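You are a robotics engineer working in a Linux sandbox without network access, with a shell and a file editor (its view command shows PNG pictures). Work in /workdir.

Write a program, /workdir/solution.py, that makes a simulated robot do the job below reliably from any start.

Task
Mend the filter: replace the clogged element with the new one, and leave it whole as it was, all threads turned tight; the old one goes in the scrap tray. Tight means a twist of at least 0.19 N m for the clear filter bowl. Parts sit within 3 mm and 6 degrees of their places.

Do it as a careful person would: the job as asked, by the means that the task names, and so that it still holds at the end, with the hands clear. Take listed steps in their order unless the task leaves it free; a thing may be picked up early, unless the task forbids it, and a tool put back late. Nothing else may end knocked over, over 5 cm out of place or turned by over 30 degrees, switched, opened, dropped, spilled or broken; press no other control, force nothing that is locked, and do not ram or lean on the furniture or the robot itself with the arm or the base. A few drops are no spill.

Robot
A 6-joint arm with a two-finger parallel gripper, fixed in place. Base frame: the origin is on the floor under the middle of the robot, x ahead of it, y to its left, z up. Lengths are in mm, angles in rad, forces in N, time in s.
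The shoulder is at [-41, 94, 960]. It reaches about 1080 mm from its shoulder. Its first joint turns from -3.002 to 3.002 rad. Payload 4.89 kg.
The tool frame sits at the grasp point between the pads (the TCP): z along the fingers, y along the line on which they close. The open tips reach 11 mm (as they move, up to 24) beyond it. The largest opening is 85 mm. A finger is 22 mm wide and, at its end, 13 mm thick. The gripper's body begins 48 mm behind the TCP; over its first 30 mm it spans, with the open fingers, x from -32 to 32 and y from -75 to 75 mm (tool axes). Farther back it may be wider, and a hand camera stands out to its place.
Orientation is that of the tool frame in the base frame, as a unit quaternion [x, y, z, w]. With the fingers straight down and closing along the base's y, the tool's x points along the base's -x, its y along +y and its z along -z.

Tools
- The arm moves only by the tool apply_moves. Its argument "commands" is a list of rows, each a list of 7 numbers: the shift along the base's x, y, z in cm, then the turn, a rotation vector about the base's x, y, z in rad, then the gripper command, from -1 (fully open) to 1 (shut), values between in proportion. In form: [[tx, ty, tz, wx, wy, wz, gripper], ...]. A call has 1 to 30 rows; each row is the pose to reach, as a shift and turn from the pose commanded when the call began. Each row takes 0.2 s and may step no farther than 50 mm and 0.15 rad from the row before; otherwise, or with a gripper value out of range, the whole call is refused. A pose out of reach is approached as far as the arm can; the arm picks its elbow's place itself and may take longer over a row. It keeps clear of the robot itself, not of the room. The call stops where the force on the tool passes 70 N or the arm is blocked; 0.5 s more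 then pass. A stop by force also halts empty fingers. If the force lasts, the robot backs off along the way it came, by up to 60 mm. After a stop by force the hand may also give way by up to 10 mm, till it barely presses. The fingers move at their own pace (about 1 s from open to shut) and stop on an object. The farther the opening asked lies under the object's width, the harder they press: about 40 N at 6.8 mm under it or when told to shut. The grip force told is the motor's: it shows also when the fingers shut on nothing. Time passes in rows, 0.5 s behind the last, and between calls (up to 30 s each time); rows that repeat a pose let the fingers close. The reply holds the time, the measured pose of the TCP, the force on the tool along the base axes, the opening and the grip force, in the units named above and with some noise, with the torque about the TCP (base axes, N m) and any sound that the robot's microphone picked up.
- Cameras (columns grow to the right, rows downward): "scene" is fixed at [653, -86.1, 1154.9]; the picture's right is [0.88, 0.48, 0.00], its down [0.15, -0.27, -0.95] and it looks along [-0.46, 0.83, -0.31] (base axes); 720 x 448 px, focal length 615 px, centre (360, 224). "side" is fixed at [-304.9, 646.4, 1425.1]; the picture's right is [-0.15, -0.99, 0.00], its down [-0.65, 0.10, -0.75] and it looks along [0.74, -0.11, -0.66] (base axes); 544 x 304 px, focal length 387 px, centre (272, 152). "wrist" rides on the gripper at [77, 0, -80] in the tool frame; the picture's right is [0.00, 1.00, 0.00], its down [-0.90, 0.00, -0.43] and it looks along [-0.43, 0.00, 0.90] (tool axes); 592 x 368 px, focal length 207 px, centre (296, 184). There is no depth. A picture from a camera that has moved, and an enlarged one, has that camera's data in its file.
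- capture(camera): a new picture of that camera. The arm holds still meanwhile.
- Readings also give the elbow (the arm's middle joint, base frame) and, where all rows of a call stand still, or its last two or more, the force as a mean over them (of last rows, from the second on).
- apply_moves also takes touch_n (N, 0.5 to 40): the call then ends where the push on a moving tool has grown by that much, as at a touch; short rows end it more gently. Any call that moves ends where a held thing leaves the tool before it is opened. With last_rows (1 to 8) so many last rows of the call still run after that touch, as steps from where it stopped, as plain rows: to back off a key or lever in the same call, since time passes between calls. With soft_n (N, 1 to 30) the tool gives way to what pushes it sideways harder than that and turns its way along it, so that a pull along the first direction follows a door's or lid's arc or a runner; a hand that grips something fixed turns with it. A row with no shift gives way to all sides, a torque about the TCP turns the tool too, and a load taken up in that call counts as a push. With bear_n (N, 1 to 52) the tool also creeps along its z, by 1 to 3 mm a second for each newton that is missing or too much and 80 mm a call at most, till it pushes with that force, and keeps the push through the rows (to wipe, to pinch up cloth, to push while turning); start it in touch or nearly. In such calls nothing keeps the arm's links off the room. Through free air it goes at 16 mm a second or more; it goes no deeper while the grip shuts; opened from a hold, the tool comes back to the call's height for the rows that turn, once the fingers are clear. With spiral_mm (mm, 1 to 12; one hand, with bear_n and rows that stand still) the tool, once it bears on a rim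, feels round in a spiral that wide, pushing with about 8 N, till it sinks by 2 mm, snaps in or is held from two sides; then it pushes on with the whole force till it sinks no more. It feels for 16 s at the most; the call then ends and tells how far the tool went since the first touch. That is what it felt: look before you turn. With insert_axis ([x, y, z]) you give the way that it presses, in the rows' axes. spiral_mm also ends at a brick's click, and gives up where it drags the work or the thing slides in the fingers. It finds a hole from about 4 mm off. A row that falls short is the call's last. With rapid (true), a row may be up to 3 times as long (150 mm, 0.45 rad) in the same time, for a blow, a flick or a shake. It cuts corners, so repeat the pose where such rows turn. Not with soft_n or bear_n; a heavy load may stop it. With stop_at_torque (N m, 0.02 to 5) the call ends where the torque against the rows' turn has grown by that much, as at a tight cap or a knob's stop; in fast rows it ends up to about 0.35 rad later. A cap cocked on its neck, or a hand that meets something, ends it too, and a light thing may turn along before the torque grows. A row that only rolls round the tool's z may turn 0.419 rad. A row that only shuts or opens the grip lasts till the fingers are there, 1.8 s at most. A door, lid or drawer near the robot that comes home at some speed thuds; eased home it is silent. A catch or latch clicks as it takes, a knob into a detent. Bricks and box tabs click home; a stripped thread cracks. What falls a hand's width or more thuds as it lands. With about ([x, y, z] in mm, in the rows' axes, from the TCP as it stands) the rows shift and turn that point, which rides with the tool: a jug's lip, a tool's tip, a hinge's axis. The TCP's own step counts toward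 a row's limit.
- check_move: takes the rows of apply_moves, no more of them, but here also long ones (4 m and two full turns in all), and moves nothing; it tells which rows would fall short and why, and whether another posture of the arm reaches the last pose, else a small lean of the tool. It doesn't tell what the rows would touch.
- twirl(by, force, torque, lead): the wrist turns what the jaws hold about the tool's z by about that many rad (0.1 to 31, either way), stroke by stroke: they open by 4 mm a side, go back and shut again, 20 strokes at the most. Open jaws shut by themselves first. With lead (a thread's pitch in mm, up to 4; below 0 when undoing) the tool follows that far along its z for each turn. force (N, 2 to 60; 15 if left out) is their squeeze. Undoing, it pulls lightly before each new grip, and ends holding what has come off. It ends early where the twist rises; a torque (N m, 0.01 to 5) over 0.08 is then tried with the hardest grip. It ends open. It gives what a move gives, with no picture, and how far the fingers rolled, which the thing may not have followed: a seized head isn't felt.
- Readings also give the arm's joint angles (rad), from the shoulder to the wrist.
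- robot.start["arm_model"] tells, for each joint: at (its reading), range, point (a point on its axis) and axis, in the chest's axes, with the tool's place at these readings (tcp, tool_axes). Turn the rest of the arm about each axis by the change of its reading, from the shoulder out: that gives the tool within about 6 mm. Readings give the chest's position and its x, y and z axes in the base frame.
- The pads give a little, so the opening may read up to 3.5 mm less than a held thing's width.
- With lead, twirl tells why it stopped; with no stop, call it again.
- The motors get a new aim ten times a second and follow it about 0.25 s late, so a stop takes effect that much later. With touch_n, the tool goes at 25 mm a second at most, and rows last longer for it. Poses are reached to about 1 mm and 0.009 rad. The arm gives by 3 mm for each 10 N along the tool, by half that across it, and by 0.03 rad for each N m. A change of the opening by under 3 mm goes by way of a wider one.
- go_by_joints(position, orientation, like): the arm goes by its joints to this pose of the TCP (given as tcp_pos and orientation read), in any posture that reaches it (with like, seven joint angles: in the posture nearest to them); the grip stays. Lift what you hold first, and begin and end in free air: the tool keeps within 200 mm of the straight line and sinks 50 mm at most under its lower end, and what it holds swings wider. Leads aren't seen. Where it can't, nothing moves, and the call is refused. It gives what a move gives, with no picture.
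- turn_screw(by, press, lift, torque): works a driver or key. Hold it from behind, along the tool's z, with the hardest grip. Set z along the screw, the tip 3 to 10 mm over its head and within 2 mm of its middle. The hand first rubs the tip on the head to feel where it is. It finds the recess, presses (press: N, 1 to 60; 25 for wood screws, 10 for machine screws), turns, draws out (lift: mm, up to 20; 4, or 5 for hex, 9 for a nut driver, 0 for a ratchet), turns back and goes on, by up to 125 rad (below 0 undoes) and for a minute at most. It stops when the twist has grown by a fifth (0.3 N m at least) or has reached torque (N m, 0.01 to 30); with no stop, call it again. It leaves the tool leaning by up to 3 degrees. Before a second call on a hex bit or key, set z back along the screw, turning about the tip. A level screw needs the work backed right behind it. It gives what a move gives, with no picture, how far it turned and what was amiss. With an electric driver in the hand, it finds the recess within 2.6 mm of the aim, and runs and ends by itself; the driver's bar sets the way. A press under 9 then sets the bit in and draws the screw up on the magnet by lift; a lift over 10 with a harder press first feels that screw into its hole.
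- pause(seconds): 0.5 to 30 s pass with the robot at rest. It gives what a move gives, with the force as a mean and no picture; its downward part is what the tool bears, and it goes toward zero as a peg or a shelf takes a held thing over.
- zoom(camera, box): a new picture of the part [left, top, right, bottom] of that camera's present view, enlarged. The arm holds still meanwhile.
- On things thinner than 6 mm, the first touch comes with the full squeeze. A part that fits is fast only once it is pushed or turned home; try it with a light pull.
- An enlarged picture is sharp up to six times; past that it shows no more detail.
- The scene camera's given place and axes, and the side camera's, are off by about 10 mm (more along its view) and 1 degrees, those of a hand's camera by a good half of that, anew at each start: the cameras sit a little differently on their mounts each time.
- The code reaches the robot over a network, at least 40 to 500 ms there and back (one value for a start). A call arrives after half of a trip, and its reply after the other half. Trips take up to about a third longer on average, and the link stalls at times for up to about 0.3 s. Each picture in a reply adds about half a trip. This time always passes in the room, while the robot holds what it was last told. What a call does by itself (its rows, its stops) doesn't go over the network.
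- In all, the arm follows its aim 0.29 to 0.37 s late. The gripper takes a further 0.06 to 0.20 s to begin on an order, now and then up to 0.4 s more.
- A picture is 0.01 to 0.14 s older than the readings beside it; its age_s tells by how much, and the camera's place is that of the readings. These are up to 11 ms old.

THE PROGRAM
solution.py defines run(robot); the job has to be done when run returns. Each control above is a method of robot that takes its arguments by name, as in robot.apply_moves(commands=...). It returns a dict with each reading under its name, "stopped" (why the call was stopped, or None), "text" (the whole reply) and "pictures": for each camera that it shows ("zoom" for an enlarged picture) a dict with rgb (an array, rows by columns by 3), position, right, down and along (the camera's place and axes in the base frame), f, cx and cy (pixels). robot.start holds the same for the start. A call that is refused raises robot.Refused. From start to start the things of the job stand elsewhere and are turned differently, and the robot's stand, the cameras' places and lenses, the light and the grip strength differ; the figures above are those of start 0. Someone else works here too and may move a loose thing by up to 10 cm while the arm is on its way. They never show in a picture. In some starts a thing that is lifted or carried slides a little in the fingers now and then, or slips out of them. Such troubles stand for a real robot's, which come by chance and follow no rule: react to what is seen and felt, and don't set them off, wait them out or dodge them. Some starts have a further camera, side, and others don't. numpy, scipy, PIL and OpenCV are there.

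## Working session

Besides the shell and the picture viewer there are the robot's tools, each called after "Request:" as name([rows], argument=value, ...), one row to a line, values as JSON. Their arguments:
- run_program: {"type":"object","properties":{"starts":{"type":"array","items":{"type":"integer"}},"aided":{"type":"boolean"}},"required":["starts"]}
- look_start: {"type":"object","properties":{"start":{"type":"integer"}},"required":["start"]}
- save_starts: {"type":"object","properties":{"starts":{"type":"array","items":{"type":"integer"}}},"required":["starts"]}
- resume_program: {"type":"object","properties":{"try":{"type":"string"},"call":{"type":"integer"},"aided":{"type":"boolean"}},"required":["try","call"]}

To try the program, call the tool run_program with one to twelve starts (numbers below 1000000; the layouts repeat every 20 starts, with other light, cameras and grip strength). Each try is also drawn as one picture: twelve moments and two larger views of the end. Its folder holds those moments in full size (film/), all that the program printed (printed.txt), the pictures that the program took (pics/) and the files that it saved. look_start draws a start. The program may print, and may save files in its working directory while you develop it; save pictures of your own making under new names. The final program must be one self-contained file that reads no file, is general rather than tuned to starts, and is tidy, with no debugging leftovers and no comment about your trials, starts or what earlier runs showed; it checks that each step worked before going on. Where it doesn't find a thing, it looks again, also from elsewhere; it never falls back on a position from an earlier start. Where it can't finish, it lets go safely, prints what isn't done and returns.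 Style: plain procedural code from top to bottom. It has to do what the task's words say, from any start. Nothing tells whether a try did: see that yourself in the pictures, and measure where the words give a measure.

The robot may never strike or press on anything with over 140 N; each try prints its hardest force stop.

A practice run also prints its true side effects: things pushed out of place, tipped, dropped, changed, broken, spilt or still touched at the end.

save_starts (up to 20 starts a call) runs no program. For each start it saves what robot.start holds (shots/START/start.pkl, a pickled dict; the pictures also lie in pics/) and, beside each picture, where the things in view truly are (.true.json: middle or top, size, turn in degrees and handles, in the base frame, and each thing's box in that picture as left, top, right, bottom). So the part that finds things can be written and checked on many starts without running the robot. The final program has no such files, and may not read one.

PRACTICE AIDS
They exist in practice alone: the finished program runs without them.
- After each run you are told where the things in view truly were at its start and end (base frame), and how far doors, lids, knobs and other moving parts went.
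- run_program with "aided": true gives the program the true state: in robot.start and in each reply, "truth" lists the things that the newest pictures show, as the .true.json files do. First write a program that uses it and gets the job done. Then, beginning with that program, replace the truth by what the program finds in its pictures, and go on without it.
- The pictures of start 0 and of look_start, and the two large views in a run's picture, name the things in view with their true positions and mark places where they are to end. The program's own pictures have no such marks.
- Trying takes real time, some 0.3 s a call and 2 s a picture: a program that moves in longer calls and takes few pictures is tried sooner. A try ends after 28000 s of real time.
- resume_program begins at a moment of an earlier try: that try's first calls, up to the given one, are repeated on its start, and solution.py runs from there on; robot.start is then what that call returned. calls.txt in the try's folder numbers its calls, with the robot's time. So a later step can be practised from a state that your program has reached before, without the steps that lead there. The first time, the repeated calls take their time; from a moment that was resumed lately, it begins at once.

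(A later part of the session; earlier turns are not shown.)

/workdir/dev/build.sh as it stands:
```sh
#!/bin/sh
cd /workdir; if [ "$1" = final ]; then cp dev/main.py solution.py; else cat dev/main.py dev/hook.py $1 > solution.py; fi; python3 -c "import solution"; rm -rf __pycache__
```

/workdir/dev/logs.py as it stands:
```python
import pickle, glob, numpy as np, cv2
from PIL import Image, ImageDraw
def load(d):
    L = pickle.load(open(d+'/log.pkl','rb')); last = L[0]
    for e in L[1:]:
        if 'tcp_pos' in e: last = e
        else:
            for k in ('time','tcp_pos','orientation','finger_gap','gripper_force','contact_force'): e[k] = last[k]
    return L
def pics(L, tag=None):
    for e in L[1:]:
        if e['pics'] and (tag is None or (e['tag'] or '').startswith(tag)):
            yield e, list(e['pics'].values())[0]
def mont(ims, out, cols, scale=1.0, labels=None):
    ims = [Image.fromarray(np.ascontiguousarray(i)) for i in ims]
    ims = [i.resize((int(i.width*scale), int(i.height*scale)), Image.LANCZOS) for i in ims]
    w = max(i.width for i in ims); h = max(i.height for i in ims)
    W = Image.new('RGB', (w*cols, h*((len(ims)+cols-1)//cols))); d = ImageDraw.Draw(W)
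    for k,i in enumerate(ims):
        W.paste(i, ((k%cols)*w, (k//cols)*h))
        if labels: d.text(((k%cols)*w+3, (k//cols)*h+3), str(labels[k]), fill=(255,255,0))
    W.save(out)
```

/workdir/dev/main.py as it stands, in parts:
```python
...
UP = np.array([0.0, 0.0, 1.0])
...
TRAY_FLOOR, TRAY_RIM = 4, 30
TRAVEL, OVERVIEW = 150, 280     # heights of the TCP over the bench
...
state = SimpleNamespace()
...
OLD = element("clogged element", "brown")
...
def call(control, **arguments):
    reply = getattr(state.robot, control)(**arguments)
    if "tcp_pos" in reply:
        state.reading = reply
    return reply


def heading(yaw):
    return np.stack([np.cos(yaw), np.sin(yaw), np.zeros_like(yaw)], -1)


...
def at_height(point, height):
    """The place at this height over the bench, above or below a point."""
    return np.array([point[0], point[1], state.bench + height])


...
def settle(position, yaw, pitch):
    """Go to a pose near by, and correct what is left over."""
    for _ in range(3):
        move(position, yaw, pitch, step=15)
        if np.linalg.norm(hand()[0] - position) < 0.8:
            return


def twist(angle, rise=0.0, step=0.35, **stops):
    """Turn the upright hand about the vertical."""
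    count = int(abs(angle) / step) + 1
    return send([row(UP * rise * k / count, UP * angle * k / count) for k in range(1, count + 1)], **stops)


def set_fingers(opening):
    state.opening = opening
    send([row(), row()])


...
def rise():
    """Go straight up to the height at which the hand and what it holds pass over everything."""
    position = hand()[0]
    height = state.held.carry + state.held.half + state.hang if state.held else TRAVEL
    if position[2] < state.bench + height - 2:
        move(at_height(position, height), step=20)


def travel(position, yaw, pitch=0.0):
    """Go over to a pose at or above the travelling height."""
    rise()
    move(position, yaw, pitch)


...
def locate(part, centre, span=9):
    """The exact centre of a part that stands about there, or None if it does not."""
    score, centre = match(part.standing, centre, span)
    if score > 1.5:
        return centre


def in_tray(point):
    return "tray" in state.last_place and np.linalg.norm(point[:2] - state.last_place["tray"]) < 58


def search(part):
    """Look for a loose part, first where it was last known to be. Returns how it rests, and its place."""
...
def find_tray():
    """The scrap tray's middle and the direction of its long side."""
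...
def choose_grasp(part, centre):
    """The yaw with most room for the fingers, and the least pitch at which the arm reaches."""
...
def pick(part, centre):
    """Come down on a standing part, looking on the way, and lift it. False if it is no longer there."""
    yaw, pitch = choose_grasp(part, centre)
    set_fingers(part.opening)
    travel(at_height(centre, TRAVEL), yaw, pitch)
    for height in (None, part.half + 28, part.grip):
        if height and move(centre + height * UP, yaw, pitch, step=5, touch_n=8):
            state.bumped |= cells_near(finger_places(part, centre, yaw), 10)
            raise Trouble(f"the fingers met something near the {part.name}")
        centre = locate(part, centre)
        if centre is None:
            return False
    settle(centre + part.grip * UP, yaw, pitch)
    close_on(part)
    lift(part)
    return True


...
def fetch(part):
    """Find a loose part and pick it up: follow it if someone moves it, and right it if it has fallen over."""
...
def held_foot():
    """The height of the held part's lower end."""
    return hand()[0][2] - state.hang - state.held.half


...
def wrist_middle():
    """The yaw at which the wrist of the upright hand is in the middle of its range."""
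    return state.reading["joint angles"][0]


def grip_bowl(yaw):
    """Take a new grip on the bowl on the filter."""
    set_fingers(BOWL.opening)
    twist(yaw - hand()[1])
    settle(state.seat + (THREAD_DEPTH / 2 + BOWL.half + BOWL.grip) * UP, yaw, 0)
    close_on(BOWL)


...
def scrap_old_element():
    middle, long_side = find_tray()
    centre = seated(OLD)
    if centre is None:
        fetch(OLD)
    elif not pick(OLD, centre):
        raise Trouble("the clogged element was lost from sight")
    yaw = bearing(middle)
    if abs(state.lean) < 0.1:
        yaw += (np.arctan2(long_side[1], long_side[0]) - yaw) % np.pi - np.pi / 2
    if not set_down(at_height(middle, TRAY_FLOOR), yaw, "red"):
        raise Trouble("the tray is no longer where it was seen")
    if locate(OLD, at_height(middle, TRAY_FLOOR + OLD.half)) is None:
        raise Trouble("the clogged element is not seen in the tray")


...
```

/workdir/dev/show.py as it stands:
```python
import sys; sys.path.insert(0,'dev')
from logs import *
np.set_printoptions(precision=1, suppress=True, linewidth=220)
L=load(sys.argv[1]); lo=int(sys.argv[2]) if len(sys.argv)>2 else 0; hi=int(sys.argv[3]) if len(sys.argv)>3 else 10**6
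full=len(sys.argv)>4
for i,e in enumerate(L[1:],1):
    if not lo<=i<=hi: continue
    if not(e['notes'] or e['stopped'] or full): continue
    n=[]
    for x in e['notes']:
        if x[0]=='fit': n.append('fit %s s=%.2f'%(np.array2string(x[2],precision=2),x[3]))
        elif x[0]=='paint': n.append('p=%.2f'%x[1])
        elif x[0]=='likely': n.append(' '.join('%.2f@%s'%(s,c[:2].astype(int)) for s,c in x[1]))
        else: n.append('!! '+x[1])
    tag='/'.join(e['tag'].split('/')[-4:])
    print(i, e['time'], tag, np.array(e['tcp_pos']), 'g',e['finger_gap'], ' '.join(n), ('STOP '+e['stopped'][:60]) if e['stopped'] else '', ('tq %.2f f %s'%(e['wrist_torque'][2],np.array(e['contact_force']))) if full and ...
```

Request:
run_program(starts=[0,1,4,5,6,8,11,12,13,14,15,16], aided=true)

```text
start 0: the program ran to its end; ended at 339 s after 245 calls; force stops 0; side effects: none; picture: runs/018_start0/film.png
truly, at the start (base frame, mm): new element middle [112.0, 707.0, 767.0], turned 103.0 degrees; clear filter bowl middle [340.0, 685.0, 804.0], turned 0.0 degrees; clogged element middle [340.0, 685.0, 799.0], turned 0.0 degrees; scrap tray top [525.0, 625.0, 744.0], turned 0.0 degrees
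truly, at the end (base frame, mm): new element middle [340.0, 684.0, 799.0], turned 84.0 degrees; clear filter bowl middle [340.0, 685.0, 804.0], turned -16.0 degrees; clogged element middle [524.0, 623.0, 771.0], turned 112.0 degrees; scrap tray top [525.0, 625.0, 744.0], turned 0.0 degrees; scrap tray middle [525.0, 625.0, 755.0], turned 0.0 degrees
DROP clogged element ['set_down', 'carry_to'] 2 5 [111. -37. 108.] -> [(array([104., -36.,  -5.]), 0)]
While trying to put the clogged element in the scrap tray: the clogged element left the fingers
DROP bowl ['lift', 'rise'] 0 7 [-88. -87.  27.] -> [(array([-90., -87.,  -0.]), 0)]
While trying to screw the bowl on tight: the bowl left the fingers
The filter is mended.

start 1: the program ran to its end; ended at 250 s after 196 calls; force stops 0; side effects: none; picture: runs/018_start1/film.png
truly, at the start (base frame, mm): new element middle [312.0, 749.0, 767.0], turned -28.0 degrees; clear filter bowl middle [440.0, 735.0, 804.0], turned 0.0 degrees; clogged element middle [440.0, 735.0, 799.0], turned 0.0 degrees; scrap tray top [625.0, 675.0, 744.0], turned 0.0 degrees
truly, at the end (base frame, mm): new element middle [312.0, 749.0, 767.0], turned -28.0 degrees; clear filter bowl middle [359.0, 636.0, 772.0], turned 94.0 degrees; clogged element middle [590.0, 687.0, 771.0], turned 44.0 degrees; scrap tray top [624.0, 676.0, 744.0], turned 0.0 degrees; scrap tray middle [624.0, 676.0, 755.0], turned 0.0 degrees
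DROP clogged element ['set_down', 'carry_to'] 6 8 [160. -52. 107.] -> [(array([151., -49.,  -1.]), 0)]
While trying to put the clogged element in the scrap tray: the clogged element left the fingers
While trying to put the clogged element in the scrap tray: the fingers met something near the clogged element
While trying to put the clogged element in the scrap tray: the fingers met something near the clogged element
While trying to put the clogged element in the scrap tray: the fingers met something near the clogged element
While trying to put the clogged element in the scrap tray: the fingers met something near the clogged element
While trying to put the clogged element in the scrap tray: the fingers met something near the clogged element
Not done: put the clogged element in the scrap tray; fit the new element; screw the bowl on tight

start 4: the program ran to its end; ended at 450 s after 257 calls; force stops 0; side effects: none; picture: runs/018_start4/film.png
truly, at the start (base frame, mm): new element middle [214.0, 594.0, 767.0], turned 174.0 degrees; clear filter bowl middle [390.0, 735.0, 804.0], turned 0.0 degrees; clogged element middle [390.0, 735.0, 799.0], turned 0.0 degrees; scrap tray top [575.0, 675.0, 744.0], turned 0.0 degrees
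truly, at the end (base frame, mm): new element middle [390.0, 735.0, 799.0], turned 165.0 degrees; clear filter bowl middle [390.0, 735.0, 804.0], turned -18.0 degrees; clogged element middle [574.0, 676.0, 771.0], turned 12.0 degrees; scrap tray top [575.0, 675.0, 744.0], turned 0.0 degrees; scrap tray middle [575.0, 675.0, 755.0], turned 0.0 degrees
DROP clogged element ['set_down', 'carry_to'] 1 15 [ 22.  -8. 108.] -> [(array([164.,  30., -15.]), 90)]
While trying to put the clogged element in the scrap tray: the clogged element left the fingers
The filter is mended.

start 5: the program ran to its end; ended at 270 s after 187 calls; force stops 0; side effects: none; picture: runs/018_start5/film.png
truly, at the start (base frame, mm): new element middle [430.0, 602.0, 767.0], turned 115.0 degrees; clear filter bowl middle [540.0, 585.0, 804.0], turned 0.0 degrees; clogged element middle [540.0, 585.0, 799.0], turned 0.0 degrees; scrap tray top [454.0, 459.0, 744.0], turned -3.0 degrees; scrap tray middle [454.0, 459.0, 755.0], turned -3.0 degrees
truly, at the end (base frame, mm): new element middle [540.0, 585.0, 799.0], turned 137.0 degrees; clear filter bowl middle [540.0, 585.0, 804.0], turned -49.0 degrees; clogged element middle [454.0, 457.0, 771.0], turned -20.0 degrees; scrap tray top [454.0, 459.0, 744.0], turned -3.0 degrees; scrap tray middle [454.0, 459.0, 755.0], turned -3.0 degrees
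The filter is mended.

start 6: the program ran to its end; ended at 337 s after 203 calls; force stops 0; side effects: none; picture: runs/018_start6/film.png
truly, at the start (base frame, mm): new element middle [488.0, 463.0, 767.0], turned 5.0 degrees; clear filter bowl middle [490.0, 585.0, 804.0], turned 0.0 degrees; clogged element middle [490.0, 585.0, 799.0], turned 0.0 degrees; scrap tray top [675.0, 525.0, 744.0], turned 0.0 degrees; orange suction cup middle [0.0, 615.0, 762.0], turned -90.0 degrees; thick washer middle [-23.0, 552.0, 759.0], turned 0.0 degrees; wooden parts board middle [-75.0, 585.0, 749.0], turned 0.0 degrees
truly, at the end (base frame, mm): new element middle [491.0, 585.0, 799.0], turned 69.0 degrees; clear filter bowl middle [490.0, 585.0, 804.0], turned -15.0 degrees; clogged element middle [674.0, 523.0, 771.0], turned 21.0 degrees; scrap tray top [675.0, 525.0, 744.0], turned 0.0 degrees; scrap tray middle [675.0, 525.0, 755.0], turned 0.0 degrees
The filter is mended.

start 8: the program ran to its end; ended at 455 s after 265 calls; force stops 0; side effects: none; picture: runs/018_start8/film.png
truly, at the start (base frame, mm): new element middle [353.0, 556.0, 767.0], turned 158.0 degrees; clear filter bowl middle [540.0, 585.0, 804.0], turned 0.0 degrees; clogged element middle [540.0, 585.0, 799.0], turned 0.0 degrees; scrap tray top [725.0, 525.0, 744.0], turned 0.0 degrees
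truly, at the end (base frame, mm): new element middle [540.0, 585.0, 799.0], turned 161.0 degrees; clear filter bowl middle [540.0, 585.0, 804.0], turned 123.0 degrees; clogged element middle [727.0, 526.0, 771.0], turned 25.0 degrees; scrap tray top [725.0, 525.0, 744.0], turned 0.0 degrees; scrap tray middle [725.0, 525.0, 755.0], turned 0.0 degrees
DROP bowl ['put_bowl_on', 'carry_to'] 0 9 [-83. -71. 131.] -> [(array([-155.,   92.,   -4.]), 93)]
While trying to screw the bowl on tight: the bowl left the fingers
The filter is mended.

start 11: the program ran to its end; ended at 450 s after 321 calls; force stops 0; side effects: none; picture: runs/018_start11/film.png
truly, at the start (base frame, mm): new element middle [372.0, 715.0, 767.0], turned -43.0 degrees; clear filter bowl middle [490.0, 635.0, 804.0], turned 0.0 degrees; clogged element middle [490.0, 635.0, 799.0], turned 0.0 degrees; scrap tray top [675.0, 575.0, 744.0], turned 0.0 degrees; thick washer middle [-23.0, 602.0, 759.0], turned 0.0 degrees; orange suction cup middle [0.0, 665.0, 762.0], turned -90.0 degrees; wooden parts board middle [-75.0, 635.0, 749.0], turned 0.0 degrees
truly, at the end (base frame, mm): new element middle [490.0, 635.0, 799.0], turned 35.0 degrees; clear filter bowl middle [490.0, 635.0, 804.0], turned 87.0 degrees; clogged element middle [674.0, 576.0, 771.0], turned 14.0 degrees; scrap tray top [675.0, 575.0, 744.0], turned 0.0 degrees; scrap tray middle [675.0, 575.0, 755.0], turned 0.0 degrees
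DROP bowl ['set_down', 'carry_to'] 1 19 [-11.  -8. 131.] -> [(array([-158., -108.,   -5.]), 93)]
While trying to take the bowl off: the bowl left the fingers
DROP new element ['fit_new_element', 'carry_to'] 0 4 [-88.  59. 107.] -> [(array([-61.,  49., -15.]), 90)]
While trying to fit the new element: the new element left the fingers
The filter is mended.

start 12: the program ran to its end; ended at 241 s after 192 calls; force stops 0; side effects: vf old was dropped, not set down; picture: runs/018_start12/film.png
truly, at the start (base frame, mm): new element middle [286.0, 622.0, 767.0], turned -11.0 degrees; clear filter bowl middle [440.0, 685.0, 804.0], turned 0.0 degrees; clogged element middle [440.0, 685.0, 799.0], turned 0.0 degrees; scrap tray top [625.0, 625.0, 744.0], turned 0.0 degrees; thick washer middle [-73.0, 652.0, 759.0], turned 0.0 degrees; orange suction cup middle [-50.0, 715.0, 762.0], turned -90.0 degrees
truly, at the end (base frame, mm): new element middle [286.0, 622.0, 767.0], turned -11.0 degrees; clear filter bowl middle [380.0, 578.0, 772.0], turned 93.0 degrees; clogged element middle [602.0, 634.0, 771.0], turned 84.0 degrees; scrap tray top [626.0, 627.0, 744.0], turned 0.0 degrees; scrap tray middle [626.0, 627.0, 755.0], turned 0.0 degrees
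DROP clogged element ['set_down', 'carry_to'] 2 5 [111. -37. 108.] -> [(array([109., -36.,  -4.]), 0)]
While trying to put the clogged element in the scrap tray: the clogged element left the fingers
DROP clogged element ['set_down', 'carry_to'] 9 13 [166. -56. 108.] -> [(array([161., -52.,   0.]), 0)]
While trying to put the clogged element in the scrap tray: the clogged element left the fingers
While trying to put the clogged element in the scrap tray: the fingers met something near the clogged element
While trying to put the clogged element in the scrap tray: the fingers met something near the clogged element
While trying to put the clogged element in the scrap tray: the fingers met something near the clogged element
While trying to put the clogged element in the scrap tray: the fingers met something near the clogged element
Not done: put the clogged element in the scrap tray; fit the new element; screw the bowl on tight

start 13: the program ran to its end; ended at 415 s after 258 calls; force stops 0; side effects: none; picture: runs/018_start13/film.png
truly, at the start (base frame, mm): new element middle [717.0, 569.0, 767.0], turned -9.0 degrees; clear filter bowl middle [540.0, 535.0, 804.0], turned 0.0 degrees; clogged element middle [540.0, 535.0, 799.0], turned 0.0 degrees; scrap tray top [725.0, 475.0, 744.0], turned 0.0 degrees; orange suction cup middle [50.0, 565.0, 762.0], turned -90.0 degrees; thick washer middle [27.0, 502.0, 759.0], turned 0.0 degrees
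truly, at the end (base frame, mm): new element middle [540.0, 535.0, 799.0], turned -61.0 degrees; clear filter bowl middle [540.0, 535.0, 804.0], turned -95.0 degrees; clogged element middle [727.0, 477.0, 771.0], turned 57.0 degrees; scrap tray top [725.0, 475.0, 744.0], turned 0.0 degrees; scrap tray middle [725.0, 475.0, 755.0], turned 0.0 degrees
DROP bowl ['lift', 'rise'] 2 4 [ -0.   1. 112.] -> [(array([-0., -1., 37.]), 0)]
While trying to take the bowl off: the bowl left the fingers
DROP bowl ['set_down', 'carry_to'] 0 19 [ -3.  -4. 132.] -> [(array([-0., -1., 37.]), 0)]
While trying to take the bowl off: the bowl left the fingers
The filter is mended.

start 14: the program ran to its end; ended at 420 s after 299 calls; force stops 0; side effects: none; picture: runs/018_start14/film.png
truly, at the start (base frame, mm): new element middle [302.0, 666.0, 767.0], turned 45.0 degrees; clear filter bowl middle [390.0, 685.0, 804.0], turned 0.0 degrees; clogged element middle [390.0, 685.0, 799.0], turned 0.0 degrees; scrap tray top [575.0, 625.0, 744.0], turned 0.0 degrees
truly, at the end (base frame, mm): new element middle [390.0, 685.0, 799.0], turned 143.0 degrees; clear filter bowl middle [390.0, 685.0, 804.0], turned -20.0 degrees; clogged element middle [574.0, 624.0, 771.0], turned 41.0 degrees; scrap tray top [575.0, 625.0, 744.0], turned 0.0 degrees; scrap tray middle [575.0, 625.0, 755.0], turned 0.0 degrees
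DROP new element ['fit_new_element', 'carry_to'] 1 3 [-30.  -7. 111.] -> [(array([-69., -38., -14.]), 90)]
While trying to fit the new element: the new element left the fingers
DROP new element ['fit_new_element', 'carry_to'] 2 5 [ 22. -68. 108.] -> [(array([ 29., -77.,  -4.]), 0)]
While trying to fit the new element: the new element left the fingers
The filter is mended.

start 15: the program ran to its end; ended at 410 s after 307 calls; force stops 0; side effects: none; picture: runs/018_start15/film.png
truly, at the start (base frame, mm): new element middle [459.0, 650.0, 767.0], turned 49.0 degrees; clear filter bowl middle [540.0, 585.0, 804.0], turned 0.0 degrees; clogged element middle [540.0, 585.0, 799.0], turned 0.0 degrees; scrap tray top [494.0, 488.0, 744.0], turned -11.0 degrees; thick washer middle [27.0, 552.0, 759.0], turned 0.0 degrees; orange suction cup middle [50.0, 615.0, 762.0], turned -90.0 degrees; wooden parts board middle [-25.0, 585.0, 749.0], turned 0.0 degrees; scrap tray middle [494.0, 488.0, 755.0], turned -11.0 degrees
truly, at the end (base frame, mm): new element middle [540.0, 585.0, 799.0], turned 117.0 degrees; clear filter bowl middle [540.0, 585.0, 804.0], turned -35.0 degrees; clogged element middle [498.0, 487.0, 771.0], turned -105.0 degrees; scrap tray top [498.0, 487.0, 744.0], turned -11.0 degrees; scrap tray middle [498.0, 487.0, 755.0], turned -11.0 degrees
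DROP clogged element ['set_down', 'carry_to'] 2 4 [-34. -73. 108.] -> [(array([-26., -86., -10.]), 90)]
While trying to put the clogged element in the scrap tray: the clogged element left the fingers
While trying to put the clogged element in the scrap tray: the clogged element left the fingers
DROP clogged element ['turn_over', 'travel'] 8 20 [168. -21. 110.] -> [(array([144., -50., -14.]), 90)]
While trying to put the clogged element in the scrap tray: the clogged element left the fingers
The filter is mended.

start 16: the program ran to its end; ended at 406 s after 283 calls; force stops 0; side effects: none; picture: runs/018_start16/film.png
truly, at the start (base frame, mm): new element middle [326.0, 543.0, 767.0], turned -171.0 degrees; clear filter bowl middle [440.0, 535.0, 804.0], turned 0.0 degrees; clogged element middle [440.0, 535.0, 799.0], turned 0.0 degrees; scrap tray top [625.0, 475.0, 744.0], turned 0.0 degrees
truly, at the end (base frame, mm): new element middle [440.0, 536.0, 799.0], turned 97.0 degrees; clear filter bowl middle [440.0, 535.0, 804.0], turned 53.0 degrees; clogged element middle [625.0, 476.0, 771.0], turned 18.0 degrees; scrap tray top [625.0, 475.0, 744.0], turned 0.0 degrees; scrap tray middle [625.0, 475.0, 755.0], turned 0.0 degrees
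DROP bowl ['put_bowl_on', 'carry_to'] 5 9 [-29. -29. 131.] -> [(array([-187.,  -60.,   -0.]), 180)]
While trying to screw the bowl on tight: the bowl left the fingers
DROP bowl ['turn_over', 'travel'] 6 20 [-165.  -66.  128.] -> [(array([-136., -151.,   -5.]), 93)]
While trying to screw the bowl on tight: the bowl left the fingers
The filter is mended.
```

```bash
cd /workdir && python3 dev/show.py runs/018_start15 84 135 full | grep -v 'match/close_view.*s=0' | cut -c1-230; python3 - <<'E'
import sys; sys.path.insert(0,'dev')
from logs import *
L=load('runs/018_start15')
idx=[i for i,e in enumerate(L) if 88<i<150 and e['pics'] and e['notes'] and e['notes'][0][0]=='fit' and e['notes'][0][3]>1.5][:6]
mont([list(L[i]['pics'].values())[0]['rgb'] for i in idx],'/tmp/a.png',3,0.8,idx)
for i in idx: print(i,[(t['centre'],t['tilt'],t['yaw']) for t in L[i]['truth'] if 'clogged' in t['name']])
E
```

```text
84 124.1 set_down/carry_to/move/send [491.3 484.8 877.9] g 0.1   tq -0.01 f [-0.4  0.   0.6]
85 125.2 set_down/carry_to/move/send [491.3 484.8 877.9] g 0.1   tq -0.01 f [0.6 0.6 0.5]
86 125.2 set_down/carry_to/move/send [491.3 484.8 877.9] g 0.1   
87 125.2 set_down/carry_to/move/send [491.3 484.8 877.9] g 0.1 !! the clogged element left the fingers  
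88 127.3 free_hand/set_fingers/send [491.3 484.8 877.9] g 51.5   tq 0.01 f [-1.   0.  -0.3]
89 128.2 free_hand/rise/move/send [491.8 485.4 889.9] g 51.5   tq 0.01 f [-0.5 -0.5 -0.4]
90 128.2 scrap_old_element/find_tray/overview/reachable [491.8 485.4 889.9] g 51.5   
91 129.8 overview/travel/move/send [ 496.8  509.1 1016.5] g 51.5   tq 0.02 f [0.4 0.7 0. ]
92 129.8 scrap_old_element/find_tray/overview/wide_view [ 496.8  509.1 1016.5] g 51.5   
93 131.5 seated/look_at_seat/set_fingers/send [ 497.   509.2 1016.8] g 72.7   tq 0.00 f [-0.1 -0.1  0.3]
94 132.9 look_at_seat/travel/move/send [539.  582.4 891.8] g 72.7   tq -0.01 f [0.4 0.2 0.2]
96 132.9 fetch/search/overview/reachable [539.  582.4 891.8] g 72.7   
97 134.8 overview/travel/move/send [ 513.6  495.2 1020.8] g 72.7   tq 0.01 f [-0.6 -0.5  0.6]
98 134.8 fetch/search/overview/wide_view [ 513.6  495.2 1020.8] g 72.7 0.59@[520 532]  
100 134.8 fetch/search/match/close_view [ 513.6  495.2 1020.8] g 72.7 fit [514.6  497.15 759.91   1.38] s=3.90 p=0.84  
102 134.8 fetch/search/overview/reachable [ 513.6  495.2 1020.8] g 72.7   
103 138.0 overview/travel/move/send [ 508.6  458.9 1019. ] g 72.7   tq 0.03 f [ 0.  -1.  -0.2]
104 138.0 fetch/search/overview/wide_view [ 508.6  458.9 1019. ] g 72.7 0.60@[520 532]  
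106 138.0 fetch/search/match/close_view [ 508.6  458.9 1019. ] g 72.7 fit [514.6  497.45 759.91   1.38] s=4.01 p=0.86  
108 138.0 fetch/turn_over/place_for_leaning_hand/reachable [ 508.6  458.9 1019. ] g 72.7   
109 138.0 fetch/turn_over/place_for_leaning_hand/reachable [ 508.6  458.9 1019. ] g 72.7   
110 141.9 fetch/turn_over/set_fingers/send [ 508.5  459.1 1018.9] g 51.6   tq 0.03 f [0.6 0.5 0. ]
111 143.6 turn_over/travel/move/send [512.6 486.2 888.6] g 51.6   tq 0.00 f [ 0.  -0.5  0.1]
112 148.3 fetch/turn_over/move/send [512.5 484.6 790.4] g 51.6   tq 0.01 f [-1.4 -0.2  0.3]
113 149.9 fetch/turn_over/move/send [513.6 485.2 771.4] g 51.6   tq 0.01 f [-0.2  0.1 -0.5]
114 151.6 turn_over/close_on/set_fingers/send [513.7 485.2 771.7] g 31.5   tq 0.05 f [-0.3 -0.8  0.1]
115 153.6 travel/rise/move/send [514.8 486.1 879. ] g 31.5   tq 0.01 f [-0.1 -0.6  0.3]
116 158.2 turn_over/travel/move/send [617.2 501.7 885.8] g 31.5   tq -0.01 f [-0.5 -0.4 -0.3]
117 160.6 turn_over/travel/move/send [660.4 507.7 891. ] g 31.5   tq -0.02 f [ 0.2 -0.4 -0.2]
118 162.0 fetch/turn_over/move/send [660.5 507.7 881.3] g 0.1 !! the clogged element left the fingers STOP stopped in row 4: the held thing left the tool; the commande tq 0.02 f [-0.2 -0.4 -0.9]
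119 163.9 free_hand/set_fingers/send [660.4 507.6 881.4] g 51.8   tq -0.03 f [ 0.6 -0.2  0. ]
120 164.8 free_hand/rise/move/send [660.6 507.9 889.2] g 51.8   tq 0.02 f [ 0.1 -0.1  0.3]
121 164.8 scrap_old_element/find_tray/overview/reachable [660.6 507.9 889.2] g 51.8   
122 169.0 overview/travel/move/send [ 514.6  491.2 1019.4] g 51.8   tq 0.03 f [0.5 0.8 0.4]
123 169.0 scrap_old_element/find_tray/overview/wide_view [ 514.6  491.2 1019.4] g 51.8   
124 170.7 seated/look_at_seat/set_fingers/send [ 514.8  491.3 1019.4] g 71.9   tq -0.01 f [ 0.4  0.1 -0.1]
125 172.5 look_at_seat/travel/move/send [539.3 584.1 887.8] g 71.9   tq 0.06 f [-0.2  0.5  0.3]
126 172.5 seated/locate/match/close_view [539.3 584.1 887.8] g 71.9 fit [537.07 581.88 798.41] s=1.00 p=0.24  
127 172.5 fetch/search/overview/reachable [539.3 584.1 887.8] g 71.9   
128 174.5 overview/travel/move/send [ 618.3  502.5 1020.7] g 71.9   tq 0.00 f [ 0.2 -0.9  0. ]
129 174.5 fetch/search/overview/wide_view [ 618.3  502.5 1020.7] g 71.9 0.57@[732 596]  
131 174.5 fetch/search/match/close_view [ 618.3  502.5 1020.7] g 71.9 fit [724.95 599.05 755.91   1.8 ] s=3.17 p=0.89  
132 174.5 fetch/search/overview/reachable [ 618.3  502.5 1020.7] g 71.9   
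133 174.5 fetch/search/overview/reachable [ 618.3  502.5 1020.7] g 71.9   
134 177.8 overview/travel/move/send [ 647.3  588.4 1019.8] g 71.9   tq 0.01 f [-0.5 -0.8 -0.4]
135 177.8 fetch/search/overview/wide_view [ 647.3  588.4 1019.8] g 71.9 0.58@[728 588]  
100 [([514.0, 498.0, 761.0], 90, -11.0)]
106 [([514.0, 498.0, 761.0], 90, -11.0)]
131 [([725.0, 600.0, 757.0], 90, -167.0)]
137 [([725.0, 600.0, 757.0], 90, -167.0)]
```

View /tmp/a.png

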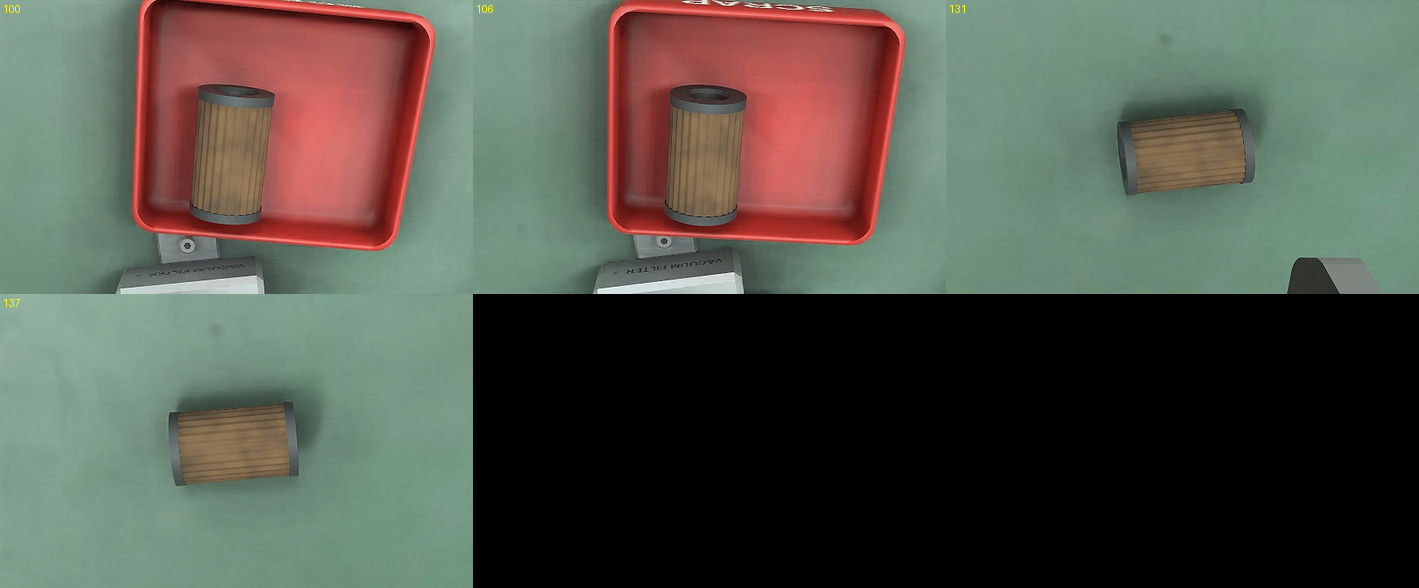

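```bash
cd /workdir && python3 - <<'E'
s=open('dev/main.py').read()
def rep(a,b,n=1):
    global s
    assert s.count(a)==n,(s.count(a),a)
    s=s.replace(a,b)
rep('''    yaw, pitch = choose_grasp(part, centre)
    set_fingers(part.opening)
    travel(at_height(centre, TRAVEL), yaw, pitch)
    for height in (None, part.half + 28, part.grip):
''','''    yaw, pitch = choose_grasp(part, centre)
    grip = part.half - 3 if in_tray(centre) else part.grip      # the fingertips stay over the tray's rim
    set_fingers(part.opening)
    travel(at_height(centre, TRAVEL), yaw, pitch)
    for height in (None, part.half + 28, grip):
''')
rep("    settle(centre + part.grip * UP, yaw, pitch)\n","    settle(centre + grip * UP, yaw, pitch)\n")
rep('''    if centre is None:
        fetch(OLD)
    elif not pick''','''    if centre is None:
        if state.attempt > 2 and in_tray(search(OLD)[1]):
            return      # it has fallen into the tray, where the fingers cannot get at it
        fetch(OLD)
    elif not pick''')
rep('''    if locate(OLD, at_height(middle, TRAY_FLOOR + OLD.half)) is None:
''','''    centre = locate(OLD, at_height(middle, TRAY_FLOOR + OLD.half))
    find_tray()
    if centre is None or not in_tray(centre):
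''')
open('dev/main.py','w').write(s)
E
cat > dev/offs.py <<'E'

# ---- experiment: aim errors at the seat; breakaway torque after the job
_rng = np.random.default_rng(); _lower = lower_to; _done = set(); _put = put_bowl_on
def lower_to(place, yaw, clear, force):
    if place is state.seat and state.held.name not in _done:
        _done.add(state.held.name)
        d, a = _rng.uniform(2, 4.2), _rng.choice([0, np.pi, _rng.uniform(0, 6.28)])
        name = state.held.name
        _lower(place + d * heading(yaw + a), yaw, clear, force)
        print('OFFSET', name, '%.1f at %.1f foot %.1f' % (d, a, held_foot() - place[2]))
    else: _lower(place, yaw, clear, force)
def put_bowl_on():
    _put()
    call('pause', seconds=5)
    grip_bowl(wrist_middle()); out = []
    for _ in range(14):
        twist(0.008); r = call('pause', seconds=0.5); out.append(-r['wrist_torque'][2])
    print('breakaway', np.round(out, 2).tolist())
    set_fingers(72); rise()
E
dev/build.sh dev/offs.py
```

```text
(no output)
```

Request:
run_program(starts=[20,21,23,24,26,28,29,30,32,34,35,36], aided=true)

```text
start 20: the program ran to its end; ended at 398 s after 252 calls; force stops 0; side effects: none; picture: runs/019_start20/film.png
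truly, at the start (base frame, mm): new element middle [112.0, 707.0, 767.0], turned 103.0 degrees; clear filter bowl middle [340.0, 685.0, 804.0], turned 0.0 degrees; clogged element middle [340.0, 685.0, 799.0], turned 0.0 degrees; scrap tray top [525.0, 625.0, 744.0], turned 0.0 degrees; scrap tray middle [525.0, 625.0, 755.0], turned 0.0 degrees
truly, at the end (base frame, mm): new element middle [340.0, 685.0, 799.0], turned 70.0 degrees; clear filter bowl middle [340.0, 685.0, 804.0], turned -13.0 degrees; clogged element middle [525.0, 627.0, 771.0], turned 22.0 degrees; scrap tray top [525.0, 625.0, 744.0], turned 0.0 degrees; scrap tray middle [525.0, 625.0, 755.0], turned 0.0 degrees
OFFSET new element 2.5 at 0.0 foot 15.3
OFFSET bowl 2.1 at 3.1 foot 6.0
breakaway [0.26, 0.22, 0.35, 0.31, 0.32, 0.31, 0.37, 0.33, 0.35, 0.34, 0.32, 0.38, 0.35, 0.32]
The filter is mended.

start 21: the program ran to its end; ended at 314 s after 226 calls; force stops 0; side effects: none; picture: runs/019_start21/film.png
truly, at the start (base frame, mm): new element middle [312.0, 749.0, 767.0], turned -28.0 degrees; clear filter bowl middle [440.0, 735.0, 804.0], turned 0.0 degrees; clogged element middle [440.0, 735.0, 799.0], turned 0.0 degrees; scrap tray top [625.0, 675.0, 744.0], turned 0.0 degrees
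truly, at the end (base frame, mm): new element middle [440.0, 735.0, 799.0], turned -21.0 degrees; clear filter bowl middle [440.0, 735.0, 804.0], turned -5.0 degrees; clogged element middle [625.0, 675.0, 771.0], turned 57.0 degrees; scrap tray top [625.0, 675.0, 744.0], turned 0.0 degrees; scrap tray middle [625.0, 675.0, 755.0], turned 0.0 degrees
OFFSET new element 3.4 at 0.0 foot 19.1
OFFSET bowl 3.0 at 1.7 foot 12.1
breakaway [0.24, 0.34, 0.27, 0.32, 0.33, 0.29, 0.35, 0.35, 0.37, 0.37, 0.39, 0.32, 0.32, 0.34]
The filter is mended.

start 23: the program ran to its end; ended at 326 s after 219 calls; force stops 0; side effects: none; picture: runs/019_start23/film.png
truly, at the start (base frame, mm): new element middle [388.0, 620.0, 767.0], turned 97.0 degrees; clear filter bowl middle [540.0, 535.0, 804.0], turned 0.0 degrees; clogged element middle [540.0, 535.0, 799.0], turned 0.0 degrees; scrap tray top [725.0, 475.0, 744.0], turned 0.0 degrees
truly, at the end (base frame, mm): new element middle [540.0, 535.0, 799.0], turned 82.0 degrees; clear filter bowl middle [540.0, 535.0, 804.0], turned -10.0 degrees; clogged element middle [727.0, 475.0, 771.0], turned 57.0 degrees; scrap tray top [725.0, 475.0, 744.0], turned 0.0 degrees; scrap tray middle [725.0, 475.0, 755.0], turned 0.0 degrees
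OFFSET new element 3.8 at 3.1 foot 17.6
OFFSET bowl 2.5 at 0.0 foot 5.7
breakaway [0.28, 0.34, 0.35, 0.34, 0.34, 0.35, 0.31, 0.34, 0.32, 0.35, 0.39, 0.32, 0.27, 0.31]
The filter is mended.

start 24: the program ran to its end; ended at 316 s after 236 calls; force stops 0; side effects: none; picture: runs/019_start24/film.png
truly, at the start (base frame, mm): new element middle [214.0, 594.0, 767.0], turned 174.0 degrees; clear filter bowl middle [390.0, 735.0, 804.0], turned 0.0 degrees; clogged element middle [390.0, 735.0, 799.0], turned 0.0 degrees; scrap tray top [575.0, 675.0, 744.0], turned 0.0 degrees
truly, at the end (base frame, mm): new element middle [390.0, 735.0, 799.0], turned 166.0 degrees; clear filter bowl middle [390.0, 735.0, 804.0], turned -13.0 degrees; clogged element middle [573.0, 676.0, 771.0], turned 23.0 degrees; scrap tray top [575.0, 675.0, 744.0], turned 0.0 degrees; scrap tray middle [575.0, 675.0, 755.0], turned 0.0 degrees
OFFSET new element 4.2 at 0.0 foot 20.9
OFFSET bowl 3.2 at 3.2 foot 11.8
breakaway [0.19, 0.35, 0.33, 0.39, 0.3, 0.33, 0.39, 0.35, 0.35, 0.35, 0.36, 0.33, 0.28, 0.36]
The filter is mended.

start 26: the program ran to its end; ended at 413 s after 224 calls; force stops 0; side effects: none; picture: runs/019_start26/film.png
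truly, at the start (base frame, mm): new element middle [488.0, 463.0, 767.0], turned 5.0 degrees; clear filter bowl middle [490.0, 585.0, 804.0], turned 0.0 degrees; clogged element middle [490.0, 585.0, 799.0], turned 0.0 degrees; scrap tray top [675.0, 525.0, 744.0], turned 0.0 degrees
truly, at the end (base frame, mm): new element middle [490.0, 585.0, 799.0], turned -34.0 degrees; clear filter bowl middle [490.0, 585.0, 804.0], turned -11.0 degrees; clogged element middle [674.0, 524.0, 771.0], turned 21.0 degrees; scrap tray top [675.0, 525.0, 744.0], turned 0.0 degrees; scrap tray middle [675.0, 525.0, 755.0], turned 0.0 degrees
OFFSET new element 2.9 at 3.1 foot 18.4
OFFSET bowl 3.1 at 3.9 foot 11.4
breakaway [0.03, 0.29, 0.31, 0.34, 0.34, 0.33, 0.32, 0.34, 0.32, 0.3, 0.36, 0.33, 0.32, 0.37]
The filter is mended.

start 28: the program ran to its end; ended at 313 s after 225 calls; force stops 0; side effects: none; picture: runs/019_start28/film.png
truly, at the start (base frame, mm): new element middle [353.0, 556.0, 767.0], turned 158.0 degrees; clear filter bowl middle [540.0, 585.0, 804.0], turned 0.0 degrees; clogged element middle [540.0, 585.0, 799.0], turned 0.0 degrees; scrap tray top [725.0, 525.0, 744.0], turned 0.0 degrees; orange suction cup middle [50.0, 615.0, 762.0], turned -90.0 degrees; thick washer middle [27.0, 552.0, 759.0], turned 0.0 degrees; wooden parts board middle [-25.0, 585.0, 749.0], turned 0.0 degrees; gripper flange middle [-240.0, 555.0, 777.0], turned 0.0 degrees
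truly, at the end (base frame, mm): new element middle [540.0, 585.0, 799.0], turned 161.0 degrees; clear filter bowl middle [540.0, 585.0, 804.0], turned -28.0 degrees; clogged element middle [726.0, 523.0, 771.0], turned 24.0 degrees; scrap tray top [725.0, 525.0, 744.0], turned 0.0 degrees; scrap tray middle [725.0, 525.0, 755.0], turned 0.0 degrees
OFFSET new element 2.7 at 0.8 foot 19.7
OFFSET bowl 2.2 at 0.0 foot 11.2
breakaway [-0.04, 0.23, 0.35, 0.3, 0.35, 0.29, 0.35, 0.32, 0.33, 0.37, 0.36, 0.31, 0.29, 0.31]
The filter is mended.

start 29: the program ran to its end; ended at 361 s after 232 calls; force stops 0; side effects: none; picture: runs/019_start29/film.png
truly, at the start (base frame, mm): new element middle [436.0, 496.0, 767.0], turned 137.0 degrees; clear filter bowl middle [390.0, 635.0, 804.0], turned 0.0 degrees; clogged element middle [390.0, 635.0, 799.0], turned 0.0 degrees; scrap tray top [575.0, 575.0, 744.0], turned 0.0 degrees
truly, at the end (base frame, mm): new element middle [390.0, 635.0, 799.0], turned 136.0 degrees; clear filter bowl middle [390.0, 635.0, 804.0], turned -12.0 degrees; clogged element middle [574.0, 577.0, 771.0], turned 27.0 degrees; scrap tray top [575.0, 575.0, 744.0], turned 0.0 degrees; scrap tray middle [575.0, 575.0, 755.0], turned 0.0 degrees
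OFFSET new element 3.5 at 0.0 foot 6.0
OFFSET bowl 3.1 at 0.0 foot 11.5
breakaway [0.01, 0.24, 0.37, 0.36, 0.38, 0.37, 0.33, 0.31, 0.32, 0.38, 0.34, 0.36, 0.33, 0.28]
The filter is mended.

start 30: the program ran to its end; ended at 311 s after 229 calls; force stops 0; side effects: none; picture: runs/019_start30/film.png
truly, at the start (base frame, mm): new element middle [459.0, 451.0, 767.0], turned 123.0 degrees; clear filter bowl middle [490.0, 535.0, 804.0], turned 0.0 degrees; clogged element middle [490.0, 535.0, 799.0], turned 0.0 degrees; scrap tray top [675.0, 475.0, 744.0], turned 0.0 degrees
truly, at the end (base frame, mm): new element middle [490.0, 535.0, 799.0], turned 126.0 degrees; clear filter bowl middle [490.0, 535.0, 804.0], turned -11.0 degrees; clogged element middle [673.0, 476.0, 771.0], turned 53.0 degrees; scrap tray top [675.0, 475.0, 744.0], turned 0.0 degrees; scrap tray middle [675.0, 475.0, 755.0], turned 0.0 degrees
OFFSET new element 2.1 at 0.0 foot 19.2
OFFSET bowl 2.7 at 1.0 foot 11.6
breakaway [0.02, 0.25, 0.36, 0.35, 0.35, 0.31, 0.33, 0.32, 0.34, 0.32, 0.28, 0.29, 0.31, 0.33]
The filter is mended.

start 32: the program ran to its end; ended at 362 s after 220 calls; force stops 0; side effects: none; picture: runs/019_start32/film.png
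truly, at the start (base frame, mm): new element middle [286.0, 622.0, 767.0], turned -11.0 degrees; clear filter bowl middle [440.0, 685.0, 804.0], turned 0.0 degrees; clogged element middle [440.0, 685.0, 799.0], turned 0.0 degrees; scrap tray top [625.0, 625.0, 744.0], turned 0.0 degrees; scrap tray middle [625.0, 625.0, 755.0], turned 0.0 degrees
truly, at the end (base frame, mm): new element middle [440.0, 684.0, 799.0], turned 13.0 degrees; clear filter bowl middle [440.0, 685.0, 804.0], turned -7.0 degrees; clogged element middle [626.0, 624.0, 771.0], turned 14.0 degrees; scrap tray top [625.0, 625.0, 744.0], turned 0.0 degrees; scrap tray middle [625.0, 625.0, 755.0], turned 0.0 degrees
OFFSET new element 4.0 at 3.1 foot 21.4
OFFSET bowl 2.3 at 3.1 foot 11.8
breakaway [0.28, 0.36, 0.37, 0.35, 0.35, 0.36, 0.35, 0.32, 0.34, 0.34, 0.37, 0.36, 0.38, 0.34]
The filter is mended.

start 34: the program ran to its end; ended at 416 s after 219 calls; force stops 0; side effects: none; picture: runs/019_start34/film.png
truly, at the start (base frame, mm): new element middle [302.0, 666.0, 767.0], turned 45.0 degrees; clear filter bowl middle [390.0, 685.0, 804.0], turned 0.0 degrees; clogged element middle [390.0, 685.0, 799.0], turned 0.0 degrees; scrap tray top [575.0, 625.0, 744.0], turned 0.0 degrees; scrap tray middle [575.0, 625.0, 755.0], turned 0.0 degrees
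truly, at the end (base frame, mm): new element middle [390.0, 685.0, 799.0], turned 140.0 degrees; clear filter bowl middle [390.0, 685.0, 804.0], turned 1.0 degrees; clogged element middle [574.0, 625.0, 771.0], turned 26.0 degrees; scrap tray top [575.0, 625.0, 744.0], turned 0.0 degrees; scrap tray middle [575.0, 625.0, 755.0], turned 0.0 degrees
OFFSET new element 2.3 at 2.7 foot 0.1
OFFSET bowl 3.9 at 0.0 foot 11.3
breakaway [0.01, 0.3, 0.35, 0.32, 0.37, 0.33, 0.36, 0.34, 0.31, 0.33, 0.3, 0.31, 0.33, 0.28]
The filter is mended.

start 35: the program ran to its end; ended at 360 s after 228 calls; force stops 0; side effects: none; picture: runs/019_start35/film.png
truly, at the start (base frame, mm): new element middle [459.0, 650.0, 767.0], turned 49.0 degrees; clear filter bowl middle [540.0, 585.0, 804.0], turned 0.0 degrees; clogged element middle [540.0, 585.0, 799.0], turned 0.0 degrees; scrap tray top [494.0, 488.0, 744.0], turned -11.0 degrees
truly, at the end (base frame, mm): new element middle [540.0, 585.0, 799.0], turned 115.0 degrees; clear filter bowl middle [540.0, 585.0, 804.0], turned -21.0 degrees; clogged element middle [494.0, 489.0, 771.0], turned -32.0 degrees; scrap tray top [494.0, 488.0, 744.0], turned -11.0 degrees; scrap tray middle [494.0, 488.0, 755.0], turned -11.0 degrees
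OFFSET new element 3.3 at 3.6 foot 17.9
OFFSET bowl 4.1 at 0.0 foot 12.1
breakaway [0.23, 0.35, 0.34, 0.33, 0.36, 0.34, 0.31, 0.34, 0.32, 0.3, 0.31, 0.3, 0.29, 0.25]
The filter is mended.

start 36: the program ran to its end; ended at 367 s after 227 calls; force stops 0; side effects: none; picture: runs/019_start36/film.png
truly, at the start (base frame, mm): new element middle [326.0, 543.0, 767.0], turned -171.0 degrees; clear filter bowl middle [440.0, 535.0, 804.0], turned 0.0 degrees; clogged element middle [440.0, 535.0, 799.0], turned 0.0 degrees; scrap tray top [625.0, 475.0, 744.0], turned 0.0 degrees; scrap tray middle [625.0, 475.0, 755.0], turned 0.0 degrees
truly, at the end (base frame, mm): new element middle [440.0, 535.0, 799.0], turned -107.0 degrees; clear filter bowl middle [440.0, 535.0, 804.0], turned -20.0 degrees; clogged element middle [625.0, 475.0, 771.0], turned 16.0 degrees; scrap tray top [625.0, 475.0, 744.0], turned 0.0 degrees; scrap tray middle [625.0, 475.0, 755.0], turned 0.0 degrees
OFFSET new element 3.7 at 3.1 foot 19.2
OFFSET bowl 2.7 at 3.1 foot 11.8
breakaway [0.25, 0.34, 0.35, 0.36, 0.32, 0.31, 0.34, 0.37, 0.35, 0.33, 0.38, 0.34, 0.32, 0.34]
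The filter is mended.
```

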